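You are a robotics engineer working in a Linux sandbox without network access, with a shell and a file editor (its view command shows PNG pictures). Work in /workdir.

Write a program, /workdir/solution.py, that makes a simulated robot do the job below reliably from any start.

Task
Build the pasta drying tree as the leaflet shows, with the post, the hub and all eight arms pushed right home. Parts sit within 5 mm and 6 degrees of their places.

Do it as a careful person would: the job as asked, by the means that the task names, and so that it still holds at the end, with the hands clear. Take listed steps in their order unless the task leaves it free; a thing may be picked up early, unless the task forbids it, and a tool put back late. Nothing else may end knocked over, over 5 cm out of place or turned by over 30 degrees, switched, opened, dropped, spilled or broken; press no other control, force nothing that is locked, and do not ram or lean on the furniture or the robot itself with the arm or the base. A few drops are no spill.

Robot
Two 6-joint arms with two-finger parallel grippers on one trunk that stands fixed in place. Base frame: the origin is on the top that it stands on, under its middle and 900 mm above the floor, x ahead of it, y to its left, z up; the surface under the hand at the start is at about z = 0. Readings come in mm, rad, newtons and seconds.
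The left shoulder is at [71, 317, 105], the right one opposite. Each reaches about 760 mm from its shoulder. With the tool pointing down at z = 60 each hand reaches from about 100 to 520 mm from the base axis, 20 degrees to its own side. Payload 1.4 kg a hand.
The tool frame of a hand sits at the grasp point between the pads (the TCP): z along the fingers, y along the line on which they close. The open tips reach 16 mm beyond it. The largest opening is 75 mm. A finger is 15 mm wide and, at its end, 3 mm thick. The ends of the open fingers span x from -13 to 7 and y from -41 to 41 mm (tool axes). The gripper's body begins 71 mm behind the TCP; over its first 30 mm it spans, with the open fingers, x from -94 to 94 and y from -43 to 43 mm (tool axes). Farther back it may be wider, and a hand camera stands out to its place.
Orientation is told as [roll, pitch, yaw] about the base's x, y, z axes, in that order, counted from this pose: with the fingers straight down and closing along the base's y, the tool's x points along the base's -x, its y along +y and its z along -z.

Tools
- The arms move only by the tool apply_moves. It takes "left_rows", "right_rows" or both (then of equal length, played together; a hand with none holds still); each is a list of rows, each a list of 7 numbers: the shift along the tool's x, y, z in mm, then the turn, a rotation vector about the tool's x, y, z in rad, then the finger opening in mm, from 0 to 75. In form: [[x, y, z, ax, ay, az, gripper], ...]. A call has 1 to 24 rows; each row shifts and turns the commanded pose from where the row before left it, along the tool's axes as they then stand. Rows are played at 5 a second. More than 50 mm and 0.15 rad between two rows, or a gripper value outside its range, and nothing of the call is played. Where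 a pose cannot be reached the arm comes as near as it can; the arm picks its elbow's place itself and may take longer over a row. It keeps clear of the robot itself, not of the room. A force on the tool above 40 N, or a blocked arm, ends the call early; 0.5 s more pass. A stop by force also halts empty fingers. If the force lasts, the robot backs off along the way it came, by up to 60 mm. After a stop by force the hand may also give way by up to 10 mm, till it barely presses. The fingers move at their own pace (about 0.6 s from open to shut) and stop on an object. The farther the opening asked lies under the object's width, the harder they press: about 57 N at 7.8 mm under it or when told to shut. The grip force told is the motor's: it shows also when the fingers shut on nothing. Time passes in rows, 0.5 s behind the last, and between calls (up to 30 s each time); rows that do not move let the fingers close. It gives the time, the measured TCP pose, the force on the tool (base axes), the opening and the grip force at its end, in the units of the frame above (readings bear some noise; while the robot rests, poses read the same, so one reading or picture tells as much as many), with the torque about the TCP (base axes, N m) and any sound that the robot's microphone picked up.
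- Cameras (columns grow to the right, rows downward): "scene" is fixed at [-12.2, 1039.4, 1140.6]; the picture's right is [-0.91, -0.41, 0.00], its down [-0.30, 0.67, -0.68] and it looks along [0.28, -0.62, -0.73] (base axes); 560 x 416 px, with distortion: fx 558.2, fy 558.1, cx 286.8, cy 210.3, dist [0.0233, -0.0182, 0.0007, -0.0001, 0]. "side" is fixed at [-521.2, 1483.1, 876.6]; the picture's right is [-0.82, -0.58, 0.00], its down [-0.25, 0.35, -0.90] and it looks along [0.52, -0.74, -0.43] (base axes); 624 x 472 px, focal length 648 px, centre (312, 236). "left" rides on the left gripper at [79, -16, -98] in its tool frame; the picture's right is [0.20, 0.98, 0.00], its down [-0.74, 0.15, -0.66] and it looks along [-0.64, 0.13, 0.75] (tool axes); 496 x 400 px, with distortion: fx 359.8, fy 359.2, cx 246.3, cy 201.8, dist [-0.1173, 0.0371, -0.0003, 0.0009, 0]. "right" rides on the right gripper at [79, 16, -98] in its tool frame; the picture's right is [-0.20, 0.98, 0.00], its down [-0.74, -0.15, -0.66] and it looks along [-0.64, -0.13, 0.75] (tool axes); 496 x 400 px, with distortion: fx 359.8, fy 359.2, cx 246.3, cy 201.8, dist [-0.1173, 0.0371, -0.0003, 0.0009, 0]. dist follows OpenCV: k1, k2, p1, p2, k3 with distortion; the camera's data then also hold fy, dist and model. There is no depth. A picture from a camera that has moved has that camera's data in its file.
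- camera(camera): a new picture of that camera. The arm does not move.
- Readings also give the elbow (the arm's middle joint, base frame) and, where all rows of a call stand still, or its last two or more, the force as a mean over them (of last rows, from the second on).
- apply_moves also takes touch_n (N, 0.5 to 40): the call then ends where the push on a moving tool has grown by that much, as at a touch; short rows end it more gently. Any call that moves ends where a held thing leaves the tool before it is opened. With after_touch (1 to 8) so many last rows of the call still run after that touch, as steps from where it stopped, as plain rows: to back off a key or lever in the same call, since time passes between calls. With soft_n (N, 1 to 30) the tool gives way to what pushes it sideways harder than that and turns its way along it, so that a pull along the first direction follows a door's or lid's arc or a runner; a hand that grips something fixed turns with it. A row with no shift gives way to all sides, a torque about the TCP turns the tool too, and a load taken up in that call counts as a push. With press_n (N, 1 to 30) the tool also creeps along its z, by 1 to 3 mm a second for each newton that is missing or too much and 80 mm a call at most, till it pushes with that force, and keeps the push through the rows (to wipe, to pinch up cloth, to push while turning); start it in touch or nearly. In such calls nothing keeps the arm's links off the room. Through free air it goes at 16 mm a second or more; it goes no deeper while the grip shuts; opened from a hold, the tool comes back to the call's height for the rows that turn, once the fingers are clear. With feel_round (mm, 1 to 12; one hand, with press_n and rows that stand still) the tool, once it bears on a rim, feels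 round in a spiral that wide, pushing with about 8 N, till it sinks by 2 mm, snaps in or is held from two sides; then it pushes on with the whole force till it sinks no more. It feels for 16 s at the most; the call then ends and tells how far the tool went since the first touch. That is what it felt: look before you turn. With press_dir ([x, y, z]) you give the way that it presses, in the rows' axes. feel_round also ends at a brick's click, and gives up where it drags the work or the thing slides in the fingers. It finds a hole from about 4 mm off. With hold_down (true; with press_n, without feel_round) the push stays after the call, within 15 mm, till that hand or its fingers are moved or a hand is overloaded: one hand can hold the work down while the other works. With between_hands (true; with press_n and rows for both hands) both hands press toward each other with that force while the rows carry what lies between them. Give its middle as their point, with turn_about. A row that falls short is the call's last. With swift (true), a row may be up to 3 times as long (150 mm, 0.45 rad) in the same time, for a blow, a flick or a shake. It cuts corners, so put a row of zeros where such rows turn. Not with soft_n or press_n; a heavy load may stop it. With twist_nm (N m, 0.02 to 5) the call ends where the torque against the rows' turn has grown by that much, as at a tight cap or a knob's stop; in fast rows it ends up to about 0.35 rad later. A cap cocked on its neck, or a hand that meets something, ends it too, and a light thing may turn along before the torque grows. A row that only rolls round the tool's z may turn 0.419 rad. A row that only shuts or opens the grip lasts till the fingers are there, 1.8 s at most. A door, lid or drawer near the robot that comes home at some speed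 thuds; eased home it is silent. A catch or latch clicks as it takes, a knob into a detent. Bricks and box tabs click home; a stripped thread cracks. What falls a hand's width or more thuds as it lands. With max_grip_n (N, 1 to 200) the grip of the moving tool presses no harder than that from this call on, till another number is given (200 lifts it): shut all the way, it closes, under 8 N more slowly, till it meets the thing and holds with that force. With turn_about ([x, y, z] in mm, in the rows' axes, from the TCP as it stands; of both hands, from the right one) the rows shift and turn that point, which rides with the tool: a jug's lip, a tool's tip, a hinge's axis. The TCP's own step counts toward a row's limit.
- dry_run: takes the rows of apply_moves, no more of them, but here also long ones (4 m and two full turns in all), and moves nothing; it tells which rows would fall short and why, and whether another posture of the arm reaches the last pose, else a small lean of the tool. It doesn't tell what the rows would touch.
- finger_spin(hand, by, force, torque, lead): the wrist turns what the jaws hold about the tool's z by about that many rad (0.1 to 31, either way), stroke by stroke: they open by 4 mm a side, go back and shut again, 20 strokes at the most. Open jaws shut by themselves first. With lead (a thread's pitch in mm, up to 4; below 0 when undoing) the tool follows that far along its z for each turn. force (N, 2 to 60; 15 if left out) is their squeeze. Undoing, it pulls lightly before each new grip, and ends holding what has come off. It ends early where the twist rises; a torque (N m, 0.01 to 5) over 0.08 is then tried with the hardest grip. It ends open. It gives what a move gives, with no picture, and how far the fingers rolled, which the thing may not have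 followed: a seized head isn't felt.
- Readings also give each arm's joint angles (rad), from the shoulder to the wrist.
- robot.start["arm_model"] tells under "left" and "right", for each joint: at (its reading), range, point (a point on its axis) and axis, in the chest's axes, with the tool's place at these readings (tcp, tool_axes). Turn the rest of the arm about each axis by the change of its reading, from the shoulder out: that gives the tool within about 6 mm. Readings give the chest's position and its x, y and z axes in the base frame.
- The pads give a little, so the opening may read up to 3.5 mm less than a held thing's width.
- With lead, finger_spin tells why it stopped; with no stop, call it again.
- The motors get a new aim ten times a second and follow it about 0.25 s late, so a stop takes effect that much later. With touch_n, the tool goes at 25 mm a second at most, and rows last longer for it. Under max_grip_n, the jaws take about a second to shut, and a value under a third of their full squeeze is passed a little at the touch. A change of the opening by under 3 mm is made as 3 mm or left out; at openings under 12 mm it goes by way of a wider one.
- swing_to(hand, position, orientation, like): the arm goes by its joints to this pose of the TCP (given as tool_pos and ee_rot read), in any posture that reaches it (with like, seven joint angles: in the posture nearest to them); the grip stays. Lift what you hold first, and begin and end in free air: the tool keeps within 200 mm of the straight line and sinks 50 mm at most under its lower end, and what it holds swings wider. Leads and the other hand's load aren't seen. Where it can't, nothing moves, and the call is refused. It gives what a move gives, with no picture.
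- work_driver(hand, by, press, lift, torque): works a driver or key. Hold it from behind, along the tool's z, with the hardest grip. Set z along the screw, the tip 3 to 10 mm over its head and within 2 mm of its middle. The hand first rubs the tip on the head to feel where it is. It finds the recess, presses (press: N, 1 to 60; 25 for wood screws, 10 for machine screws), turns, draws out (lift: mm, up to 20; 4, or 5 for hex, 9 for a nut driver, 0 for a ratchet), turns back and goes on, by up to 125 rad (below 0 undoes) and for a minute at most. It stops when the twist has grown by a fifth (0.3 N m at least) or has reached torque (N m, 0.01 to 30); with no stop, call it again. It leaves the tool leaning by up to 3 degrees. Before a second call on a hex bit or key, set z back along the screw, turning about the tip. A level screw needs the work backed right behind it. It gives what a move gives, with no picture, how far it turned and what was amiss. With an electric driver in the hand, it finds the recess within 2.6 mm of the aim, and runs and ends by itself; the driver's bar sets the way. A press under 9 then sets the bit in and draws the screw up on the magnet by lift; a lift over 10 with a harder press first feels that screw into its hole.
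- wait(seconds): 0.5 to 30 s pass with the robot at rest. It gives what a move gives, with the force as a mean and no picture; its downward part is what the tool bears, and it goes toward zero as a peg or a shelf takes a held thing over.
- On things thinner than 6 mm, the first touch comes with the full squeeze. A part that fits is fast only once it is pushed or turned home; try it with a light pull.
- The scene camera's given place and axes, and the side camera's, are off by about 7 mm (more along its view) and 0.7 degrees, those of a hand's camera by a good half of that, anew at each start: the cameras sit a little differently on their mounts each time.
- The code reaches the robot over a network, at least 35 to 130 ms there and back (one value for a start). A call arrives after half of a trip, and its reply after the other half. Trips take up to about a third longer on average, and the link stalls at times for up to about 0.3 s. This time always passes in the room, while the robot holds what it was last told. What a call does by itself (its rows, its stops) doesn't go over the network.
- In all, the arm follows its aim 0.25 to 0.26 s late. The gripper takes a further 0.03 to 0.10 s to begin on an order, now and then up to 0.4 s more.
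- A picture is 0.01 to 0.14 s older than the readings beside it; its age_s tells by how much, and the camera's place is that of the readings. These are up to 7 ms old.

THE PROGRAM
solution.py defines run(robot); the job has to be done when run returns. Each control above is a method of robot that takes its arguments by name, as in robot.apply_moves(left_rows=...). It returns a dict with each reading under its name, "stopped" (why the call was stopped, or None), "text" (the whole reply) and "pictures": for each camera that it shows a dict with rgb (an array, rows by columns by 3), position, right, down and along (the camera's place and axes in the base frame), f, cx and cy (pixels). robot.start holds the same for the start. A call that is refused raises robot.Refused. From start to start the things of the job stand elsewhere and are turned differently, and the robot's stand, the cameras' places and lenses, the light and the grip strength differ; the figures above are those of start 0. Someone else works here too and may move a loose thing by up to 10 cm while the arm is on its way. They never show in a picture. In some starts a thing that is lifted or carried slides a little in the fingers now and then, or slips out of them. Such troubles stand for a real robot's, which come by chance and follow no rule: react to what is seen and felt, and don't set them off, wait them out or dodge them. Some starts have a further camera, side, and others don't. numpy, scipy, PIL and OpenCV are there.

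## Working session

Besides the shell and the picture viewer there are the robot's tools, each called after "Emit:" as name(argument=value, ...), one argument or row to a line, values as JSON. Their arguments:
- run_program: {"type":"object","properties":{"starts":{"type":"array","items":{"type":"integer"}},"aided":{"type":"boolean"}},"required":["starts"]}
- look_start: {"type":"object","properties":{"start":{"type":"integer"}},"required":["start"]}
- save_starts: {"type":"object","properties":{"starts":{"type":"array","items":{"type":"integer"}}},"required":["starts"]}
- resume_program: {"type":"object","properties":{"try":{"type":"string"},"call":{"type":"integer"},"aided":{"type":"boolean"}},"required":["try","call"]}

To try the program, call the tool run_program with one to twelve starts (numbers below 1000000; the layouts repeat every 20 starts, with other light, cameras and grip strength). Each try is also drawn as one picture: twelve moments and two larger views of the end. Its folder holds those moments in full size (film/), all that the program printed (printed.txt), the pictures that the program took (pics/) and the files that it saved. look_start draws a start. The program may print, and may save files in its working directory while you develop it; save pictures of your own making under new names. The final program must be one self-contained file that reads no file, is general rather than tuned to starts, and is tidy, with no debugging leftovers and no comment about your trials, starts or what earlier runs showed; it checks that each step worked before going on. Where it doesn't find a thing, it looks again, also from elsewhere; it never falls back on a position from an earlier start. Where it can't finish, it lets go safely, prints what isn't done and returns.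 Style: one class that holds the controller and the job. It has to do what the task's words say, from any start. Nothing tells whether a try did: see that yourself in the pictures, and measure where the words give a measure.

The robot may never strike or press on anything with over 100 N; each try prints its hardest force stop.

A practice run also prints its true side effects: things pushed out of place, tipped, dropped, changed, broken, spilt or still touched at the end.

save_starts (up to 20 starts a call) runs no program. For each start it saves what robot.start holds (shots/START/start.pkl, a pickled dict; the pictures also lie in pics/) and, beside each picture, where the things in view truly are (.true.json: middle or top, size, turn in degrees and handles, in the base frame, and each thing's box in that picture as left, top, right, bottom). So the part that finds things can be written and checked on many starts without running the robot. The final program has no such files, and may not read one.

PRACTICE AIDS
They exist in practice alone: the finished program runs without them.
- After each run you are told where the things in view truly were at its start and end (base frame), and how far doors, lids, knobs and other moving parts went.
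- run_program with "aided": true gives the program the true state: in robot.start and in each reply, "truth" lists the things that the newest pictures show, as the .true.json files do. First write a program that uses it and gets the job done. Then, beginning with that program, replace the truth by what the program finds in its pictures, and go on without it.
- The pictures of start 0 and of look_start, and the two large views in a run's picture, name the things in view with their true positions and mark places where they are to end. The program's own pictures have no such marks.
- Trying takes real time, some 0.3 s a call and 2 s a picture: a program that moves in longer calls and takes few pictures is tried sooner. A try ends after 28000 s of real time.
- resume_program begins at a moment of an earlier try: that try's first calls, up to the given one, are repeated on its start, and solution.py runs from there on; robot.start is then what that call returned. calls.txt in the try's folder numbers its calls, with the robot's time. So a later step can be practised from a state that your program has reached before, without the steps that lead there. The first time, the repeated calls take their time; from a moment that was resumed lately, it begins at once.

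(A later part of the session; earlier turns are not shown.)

View /workdir/tmp/z.png

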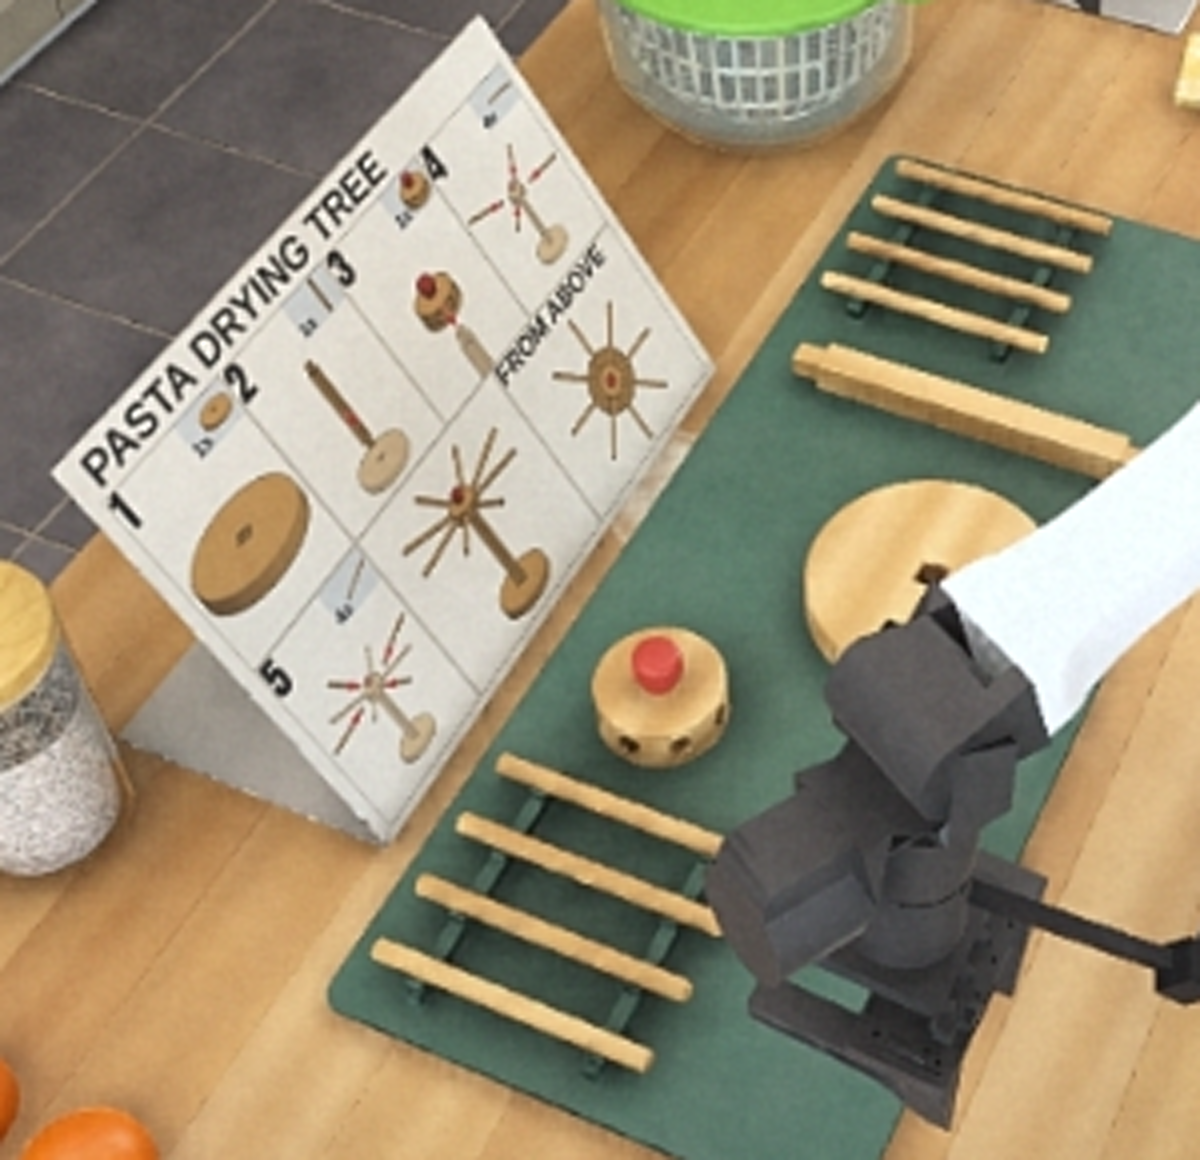

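View /workdir/tmp/m0.png

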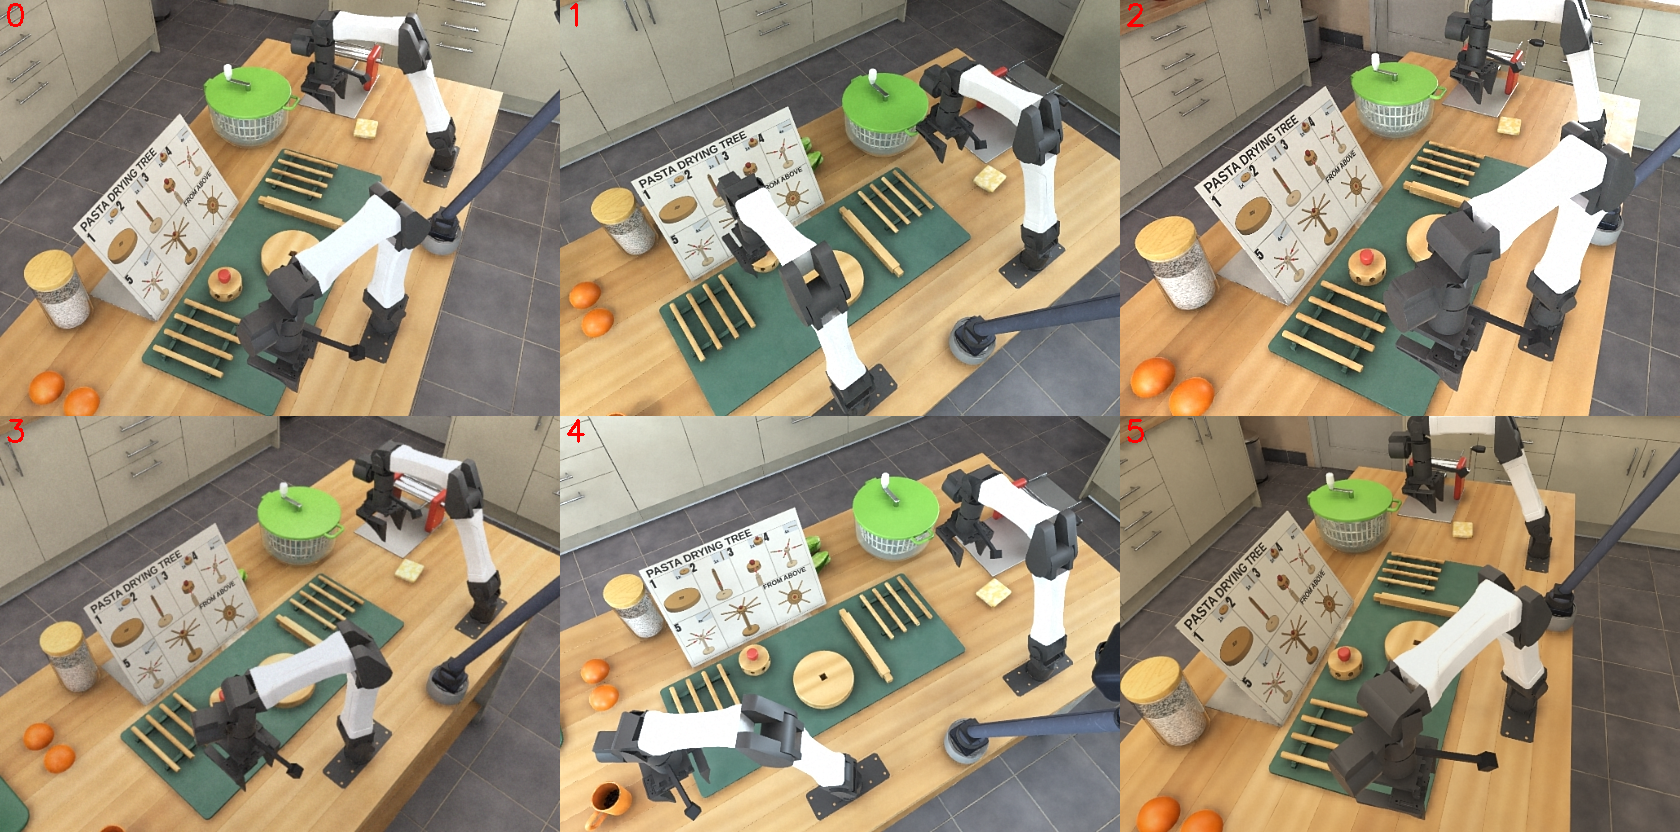

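View /workdir/tmp/m6.png

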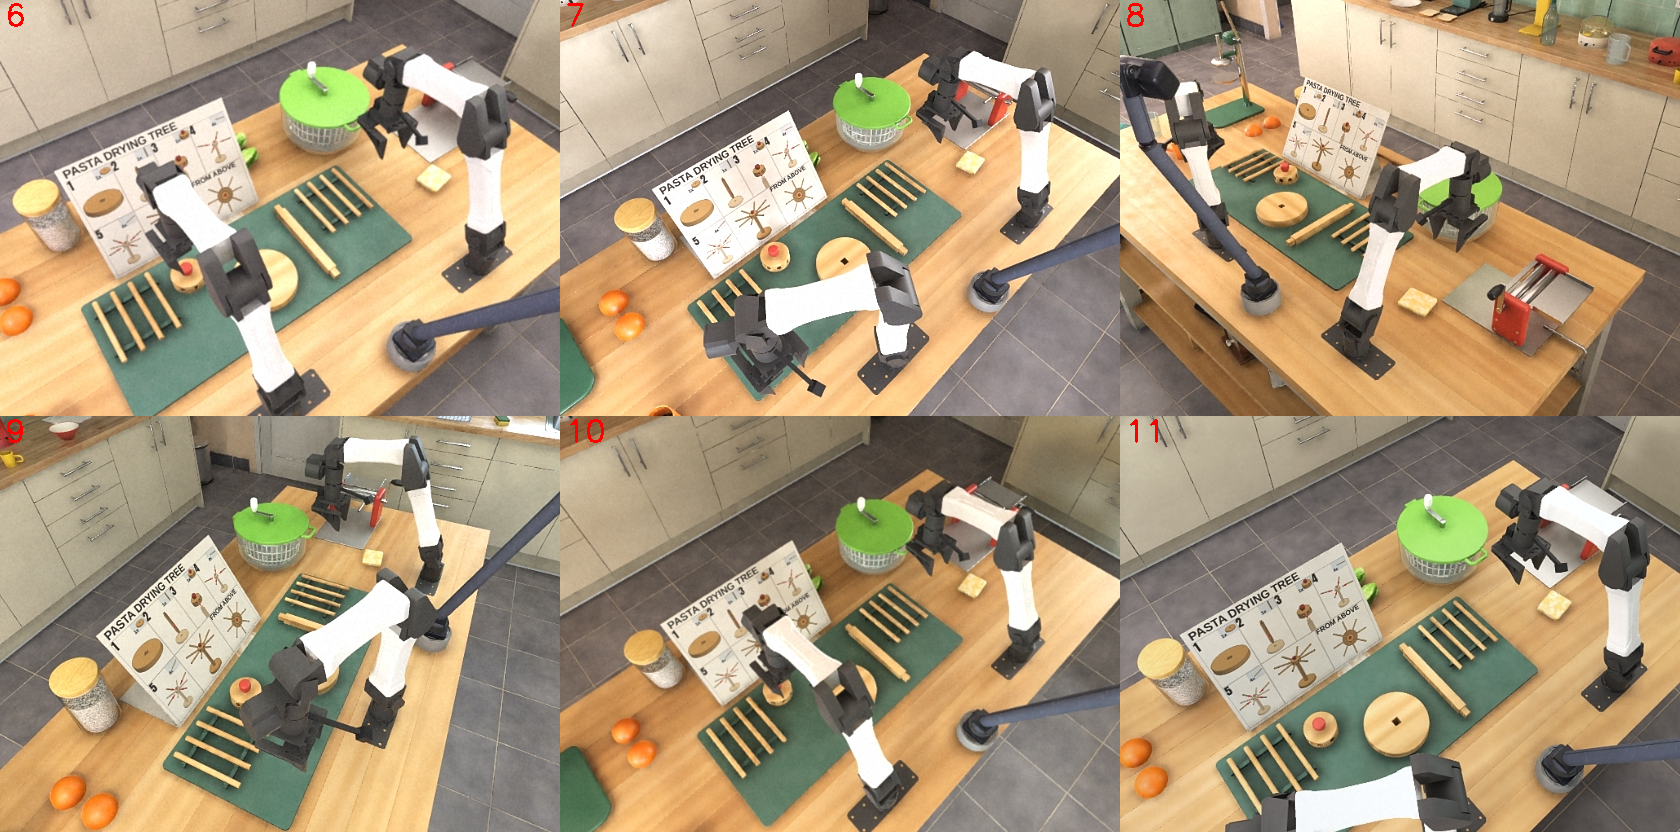

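View /workdir/tmp/m12.png

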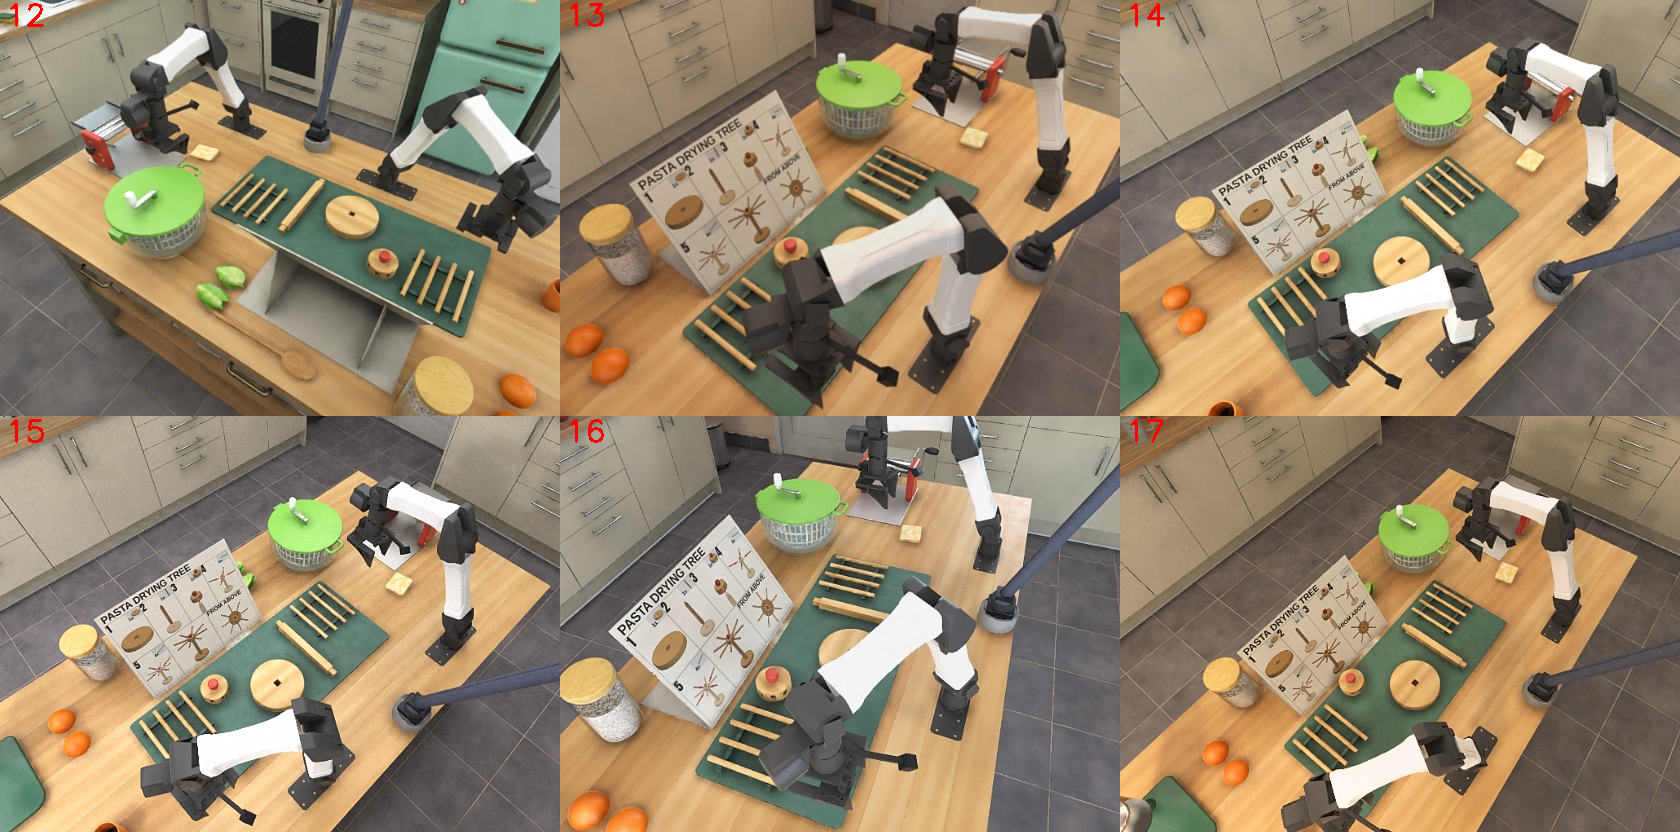

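Emit:
look_start(
  start=4,
)

```text
time_s: 0.0
left_tool_pos: [200.5, 621.5, 114.2]
left_ee_rot: [0.007, 0.005, 0.004]
left_contact_force: [0.5, 0.8, 0.3]
left_wrist_torque: [0.04, 0.01, 0.01]
left_gripper_width: 74.9
left_finger_force: 0.1
left_joint angles: [-1.047, 0.379, 0.0, 1.415, 1.342, 1.578, -1.042]
left_elbow: [119.0, 402.0, 350.0]
right_tool_pos: [398.5, -298.1, 130.8]
right_ee_rot: [0.003, -0.003, -0.005]
right_contact_force: [0.5, -0.7, 0.7]
right_wrist_torque: [0.01, 0.0, -0.01]
right_gripper_width: 74.9
right_finger_force: 0.0
right_joint angles: [0.003, 0.433, 0.0, 1.272, 1.433, 1.567, 0.009]
right_elbow: [191.1, -300.3, 345.1]
chest position: [0.0, 0.0, 105.1]
chest axes: [[1.0, 0.0, 0.0], [0.0, 1.0, 0.0], [0.0, 0.0, 1.0]]
pictures: runs/002_start4/pics/000_scene.png, runs/002_start4/pics/000_right.png, runs/002_start4/pics/000_left.png, runs/002_start4/pics/000_side.png
```

View /workdir/runs/002_start4/pics/000_scene.png

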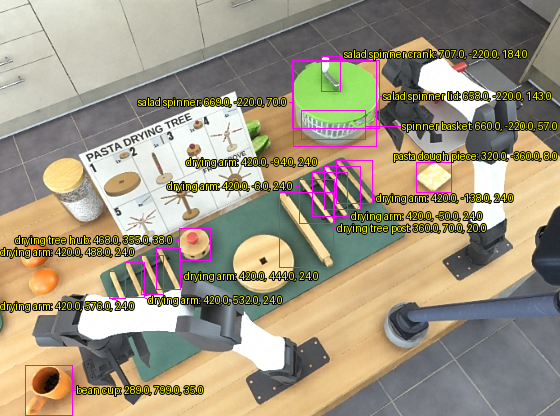

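```bash
cd /workdir; ls -R runs; python3 -c "
import pickle, json, cv2, numpy as np
ims=[]
for i in range(20):
    s=pickle.load(open(f'shots/{i}/start.pkl','rb'))
    p=s['pictures']
    print(i, p['side']['position'], p['side']['along'], p['side']['f'], p['side']['rgb'].shape)
    ims.append(p['side']['rgb'][:,:,::-1])
cv2.imwrite(f'tmp/m.png',np.vstack([np.hstack(ims[1:4]),np.hstack(ims[4:7])]))
print(open('shots/1/pics/000_left.true.json').read())
"
```

```text
runs:
002_start4

runs/002_start4:
pics

runs/002_start4/pics:
000_left.json
000_left.png
000_right.json
000_right.png
000_scene.json
000_scene.png
000_side.json
000_side.png
0 [-521.2 1483.1  876.6] [ 0.5195 -0.7368 -0.4326] 648.4 (472, 624, 3)
1 [-72.7 903.2 515.9] [ 0.4611 -0.7421 -0.4864] 648.4 (472, 624, 3)
2 [-504.5  702.9  387.8] [ 0.8272 -0.5021 -0.2521] 603.6 (472, 624, 3)
3 [ 410.6 1083.4  471.8] [-0.1052 -0.895  -0.4335] 562.6 (472, 624, 3)
4 [-652.  2608.1 1183.8] [ 0.3629 -0.8552 -0.3701] 648.4 (472, 624, 3)
5 [898.6 888.6 530.7] [-0.5429 -0.6973 -0.468 ] 501.0 (472, 624, 3)
6 [-59.2 928.7 439.4] [ 0.4647 -0.7921 -0.3959] 648.4 (472, 624, 3)
7 [-706.7 1920.1 1038.4] [ 0.4872 -0.7733 -0.4057] 648.4 (472, 624, 3)
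8 [ 453.3 1036.1  590.2] [-0.2186 -0.7942 -0.567 ] 530.1 (472, 624, 3)
9 [-777.6 2033.5  834.7] [ 0.4964 -0.7988 -0.3399] 648.4 (472, 624, 3)
10 [-131.5  912.2  380.4] [ 0.5558 -0.7714 -0.3099] 648.4 (472, 624, 3)
11 [-485.  1475.3  935.6] [ 0.4996 -0.7322 -0.4629] 648.4 (472, 624, 3)
12 [-183.3 1716.8  791.1] [ 0.2926 -0.8677 -0.4017] 648.4 (472, 624, 3)
13 [-476.6 1148.7  527.2] [ 0.6376 -0.7022 -0.3168] 648.4 (472, 624, 3)
14 [ -664.5 -1034.8   776.5] [ 0.7166  0.5633 -0.4113] 640.8 (472, 624, 3)
15 [-768.7 1888.2 1036.2] [ 0.5117 -0.7585 -0.4036] 648.4 (472, 624, 3)
16 [916.3 862.  621.4] [-0.5148 -0.637  -0.5738] 505.8 (472, 624, 3)
17 [ -859.9 -1557.6   563.9] [ 0.6814  0.6999 -0.2142] 648.4 (472, 624, 3)
18 [ -720.2 -1063.7   604.3] [ 0.7447  0.5972 -0.2979] 603.6 (472, 624, 3)
19 [824.3 902.1 609.5] [-0.4635 -0.6886 -0.5576] 531.2 (472, 624, 3)
{"time_s": 0.0, "things": [{"name": "drying tree post", "centre": [360.0, 20.0, 20.0], "size": [24.0, 24.0, 260.0], "yaw": -90.0, "tilt": 90, "foot_top_z": [8.0, 32.0]}, {"name": "drying tree hub", "centre": [485.0, 276.0, 38.0], "size": [78.0, 78.0, 60.0], "yaw": 10.0, "tilt": 0, "foot_top_z": [8.0, 68.0], "box": [143, 120, 249, 233]}, {"name": "drying arm", "centre": [420.0, 394.0, 24.0], "size": [12.0, 12.0, 170.0], "yaw": -90.0, "tilt": 90, "foot_top_z": [17.0, 31.0], "box": [344, -1, 466, 197]}, {"name": "drying arm", "centre": [420.0, 438.0, 24.0], "size": [12.0, 12.0, 170.0], "yaw": -90.0, "tilt": 90, "foot_top_z": [17.0, 31.0], "box": [374, 24, 508, 231]}, {"name": "drying arm", "centre": [420.0, 482.0, 24.0], "size": [12.0, 12.0, 170.0], "yaw": -90.0, "tilt": 90, "foot_top_z": [17.0, 31.0], "box": [421, 119, 508, 238]}, {"name": "drying arm", "centre": [420.0, 526.0, 24.0], "size": [12.0, 12.0, 170.0], "yaw": -90.0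, "tilt": 90, "foot_top_z": [17.0, 31.0], "box": [464, 187, 508, 244]}, {"name": "drying arm", "centre": [420.0, -56.0, 24.0], "size": [12.0, 12.0, 170.0], "yaw": -90.0, "tilt": 90, "foot_top_z": [17.0, 31.0]}, {"name": "drying arm", "centre": [420.0, -100.0, 24.0], "size": [12.0, 12.0, 170.0], "yaw": -90.0, "tilt": 90, "foot_top_z": [17.0, 31.0]}, {"name": "drying arm", "centre": [420.0, -144.0, 24.0], "size": [12.0, 12.0, 170.0], "yaw": -90.0, "tilt": 90, "foot_top_z": [17.0, 31.0]}, {"name": "drying arm", "centre": [420.0, -188.0, 24.0], "size": [12.0, 12.0, 170.0], "yaw": -90.0, "tilt": 90, "foot_top_z": [17.0, 31.0]}, {"name": "green pastry board", "centre": [365.0, 170.0, 12.0], "size": [780.0, 320.0, 23.0], "yaw": -90.0, "tilt": 0, "foot_top_z": [0.0, 23.0], "box": [-14, -1, 508, 242]}, {"name": "drying tree foot", "centre": [325.0, 170.0, 21.0], "size": [160.0, 160.0, 26.0], "yaw": -90.0, "tilt": 0, "foot_top_z": [8.0, 34.0], "box": [-11, -8, 156, 55]}, {"name": "pasta dough piece", "centre": [320.0, -410.0, 8.0], "size": [85.0, 70.0, 16.0], "yaw": 100.0, "tilt": 0, "foot_top_z": [0.0, 16.0]}, {"name": "drying tree leaflet", "centre": [640.0, 250.0, 133.0], "size": [420.0, 193.0, 265.0], "yaw": -90.0, "tilt": 0, "foot_top_z": [0.0, 265.0], "box": [-14, 176, 325, 412]}, {"name": "salad spinner lid", "centre": [658.0, -270.0, 143.0], "handles": [[506.0, -270.0, 143.0]], "moves": "turns", "axis": [0.0, 1.0, 0.0], "pivot": [798.0, -270.0, 142.0], "now": -0.0, "shut_open": [0.0, 100.0]}, {"name": "spinner basket", "centre": [660.0, -270.0, 57.0], "moves": "turns", "axis": [0.0, 0.0, 1.0], "pivot": [660.0, -270.0, 20.0], "now": 0.0, "shut_open": [0.0, 360.0]}]}
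```

View /workdir/tmp/m.png

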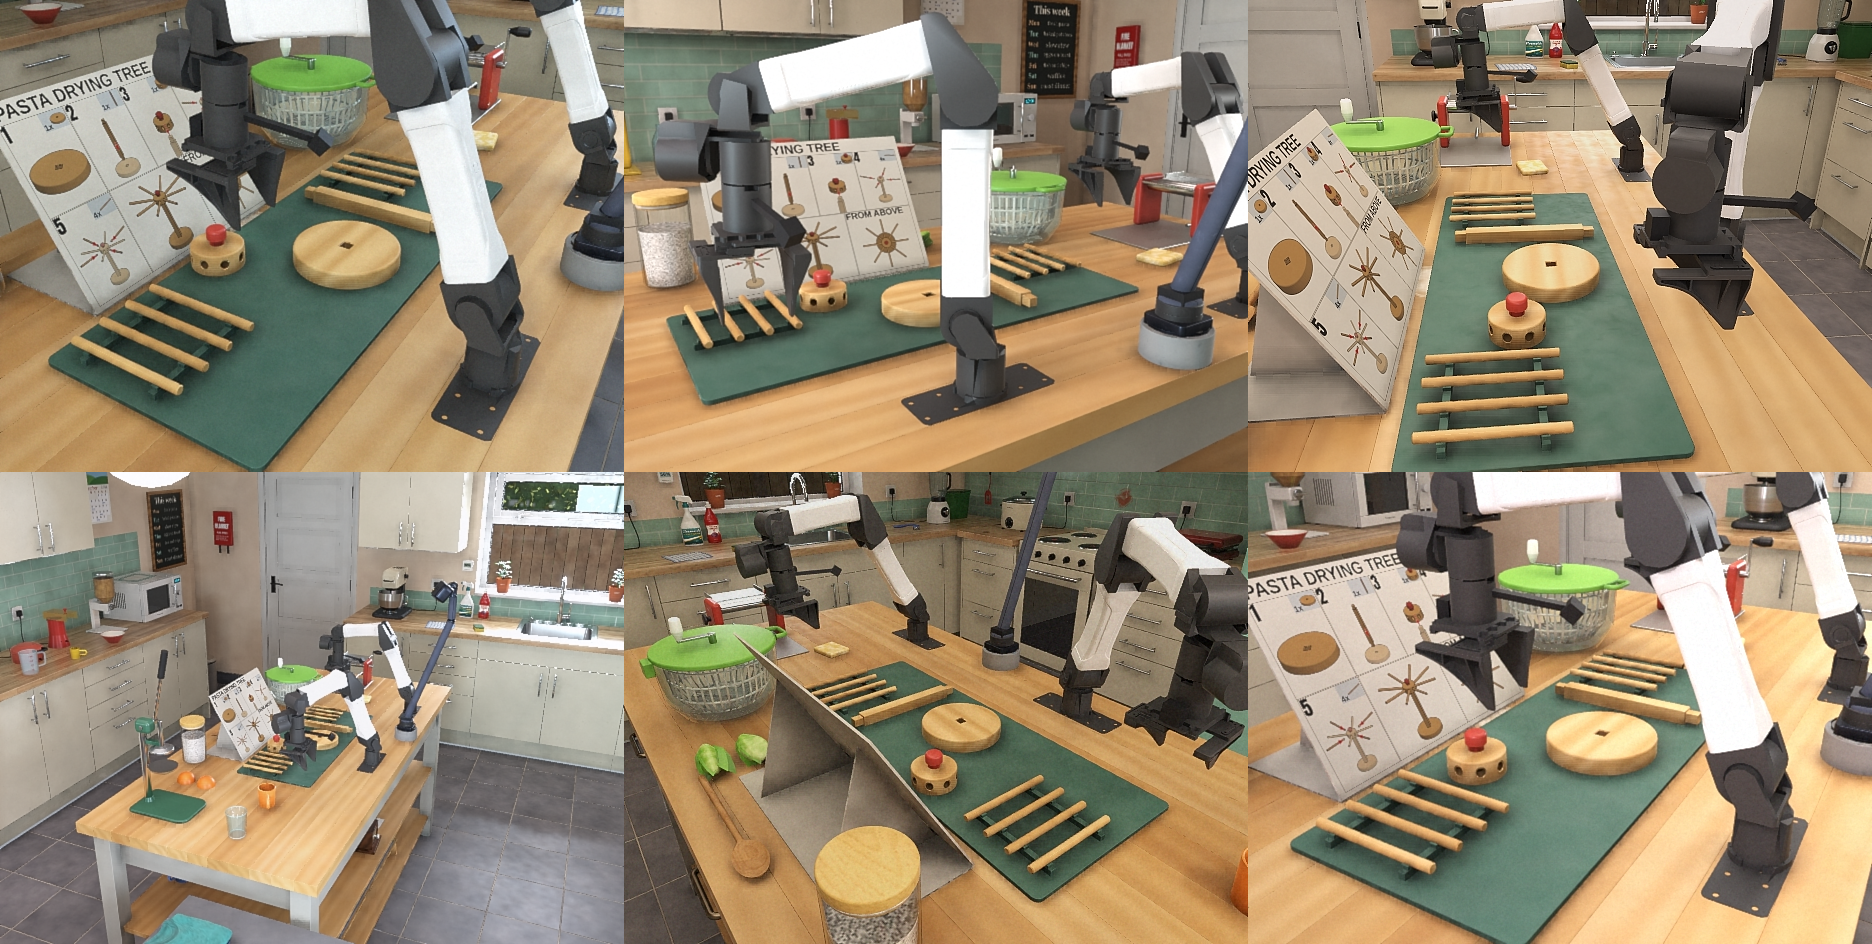

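```bash
cd /workdir; python3 -c "
import pickle, json, cv2, numpy as np
def P(i,c): return pickle.load(open(f'shots/{i}/start.pkl','rb'))['pictures'][c]['rgb'][:,:,::-1]
def g(im): return (255*(im/255.)**0.6).astype(np.uint8)
a=cv2.resize(g(P(3,'side')[0:340,360:624]),None,fx=2.5,fy=2.5,interpolation=cv2.INTER_CUBIC)
b=cv2.resize(g(P(2,'side')[20:360,20:284]),None,fx=2.5,fy=2.5,interpolation=cv2.INTER_CUBIC)
c=cv2.resize(g(P(6,'side')[0:340,100:364]),None,fx=2.5,fy=2.5,interpolation=cv2.INTER_CUBIC)
cv2.imwrite('tmp/z.png',np.hstack([a,b,c]))
cv2.imwrite('tmp/z2.png',cv2.resize(np.hstack([P(1,'left'),P(10,'left')]),None,fx=2,fy=2,interpolation=cv2.INTER_CUBIC))
np.set_printoptions(suppress=True,precision=4,linewidth=150)
for i in (1,6):
  m=pickle.load(open(f'shots/{i}/start.pkl','rb'))['arm_model']
  for h in m:
    print(h)
    for k in m[h]: print(k,m[h][k])
"
```

```text
left
at [0.00506, 0.43441, 0.0, 1.26379, 1.44653, 1.56451, 0.0089]
range [[-2.58309, 3.01942], [-1.53589, 2.05949], [0.0, 0.0], [0.03491, 3.05433], [-1.53589, 1.53589], [0.03491, 3.10669], [-2.05949, 2.05949]]
point [[60.0, 300.0, -40.9], [80.0, 299.9, 0.0], [80.0, 299.9, 0.0], [191.1, 299.3, 239.5], [441.7, 298.1, 267.9], [481.0, 297.9, 193.8], [441.4, 297.9, 158.6]]
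axis [[0.0, 0.0, -1.0], [0.005, 1.0, 0.0], [0.0, 0.0, 0.0], [0.005, 1.0, 0.0], [0.005, 1.0, 0.0], [1.0, -0.005, -0.0032], [0.0032, 0.0062, 1.0]]
slides [False, False, False, False, False, False, False]
tcp [397.0, 296.9, 27.8]
tool_axes [[-1.0, -0.004, 0.0032], [-0.004, 1.0, -0.0062], [-0.0032, -0.0062, -1.0]]
right
at [0.00436, 0.43371, 0.0, 1.27077, 1.43187, 1.56696, 0.01065]
range [[-2.58309, 3.01942], [-1.53589, 2.05949], [0.0, 0.0], [0.03491, 3.05433], [-1.53589, 1.53589], [0.03491, 3.10669], [-2.05949, 2.05949]]
point [[60.0, -300.0, -40.9], [80.0, -299.9, 0.0], [80.0, -299.9, 0.0], [190.9, -299.4, 239.6], [441.8, -298.3, 266.4], [481.6, -298.2, 192.6], [442.3, -298.2, 157.1]]
axis [[0.0, 0.0, 1.0], [-0.0043, 1.0, 0.0], [0.0, 0.0, 0.0], [-0.0043, 1.0, 0.0], [-0.0043, 1.0, 0.0], [-1.0, -0.0043, -0.0053], [0.0053, 0.0038, -1.0]]
slides [False, False, False, False, False, False, False]
tcp [399.0, -297.5, 25.9]
tool_axes [[-1.0, 0.0063, -0.0052], [0.0063, 1.0, 0.0039], [0.0053, 0.0038, -1.0]]
left
at [0.00401, 0.43459, 0.0, 1.26501, 1.44059, 1.56504, 0.0075]
range [[-2.58309, 3.01942], [-1.53589, 2.05949], [0.0, 0.0], [0.03491, 3.05433], [-1.53589, 1.53589], [0.03491, 3.10669], [-2.05949, 2.05949]]
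point [[60.0, 300.0, -40.9], [80.0, 299.9, 0.0], [80.0, 299.9, 0.0], [191.2, 299.4, 239.5], [441.8, 298.4, 267.5], [481.5, 298.3, 193.6], [442.0, 298.2, 158.2]]
axis [[0.0, 0.0, -1.0], [0.0041, 1.0, 0.0], [0.0, 0.0, 0.0], [0.0041, 1.0, 0.0], [0.0041, 1.0, 0.0], [1.0, -0.0041, 0.0014], [-0.0014, 0.0057, 1.0]]
slides [False, False, False, False, False, False, False]
tcp [398.2, 297.4, 27.1]
tool_axes [[-1.0, -0.0034, -0.0014], [-0.0034, 1.0, -0.0057], [0.0014, -0.0057, -1.0]]
right
at [0.00367, 0.43302, 0.0, 1.27147, 1.43379, 1.56678, 0.00838]
range [[-2.58309, 3.01942], [-1.53589, 2.05949], [0.0, 0.0], [0.03491, 3.05433], [-1.53589, 1.53589], [0.03491, 3.10669], [-2.05949, 2.05949]]
point [[60.0, -300.0, -40.9], [80.0, -299.9, 0.0], [80.0, -299.9, 0.0], [190.8, -299.5, 239.7], [441.6, -298.6, 266.5], [481.3, -298.4, 192.6], [442.0, -298.4, 157.2]]
axis [[0.0, 0.0, 1.0], [-0.0037, 1.0, 0.0], [0.0, 0.0, 0.0], [-0.0037, 1.0, 0.0], [-0.0037, 1.0, 0.0], [-1.0, -0.0037, -0.0034], [0.0034, 0.004, -1.0]]
slides [False, False, False, False, False, False, False]
tcp [398.4, -297.7, 26.0]
tool_axes [[-1.0, 0.0047, -0.0034], [0.0047, 1.0, 0.004], [0.0034, 0.004, -1.0]]
```

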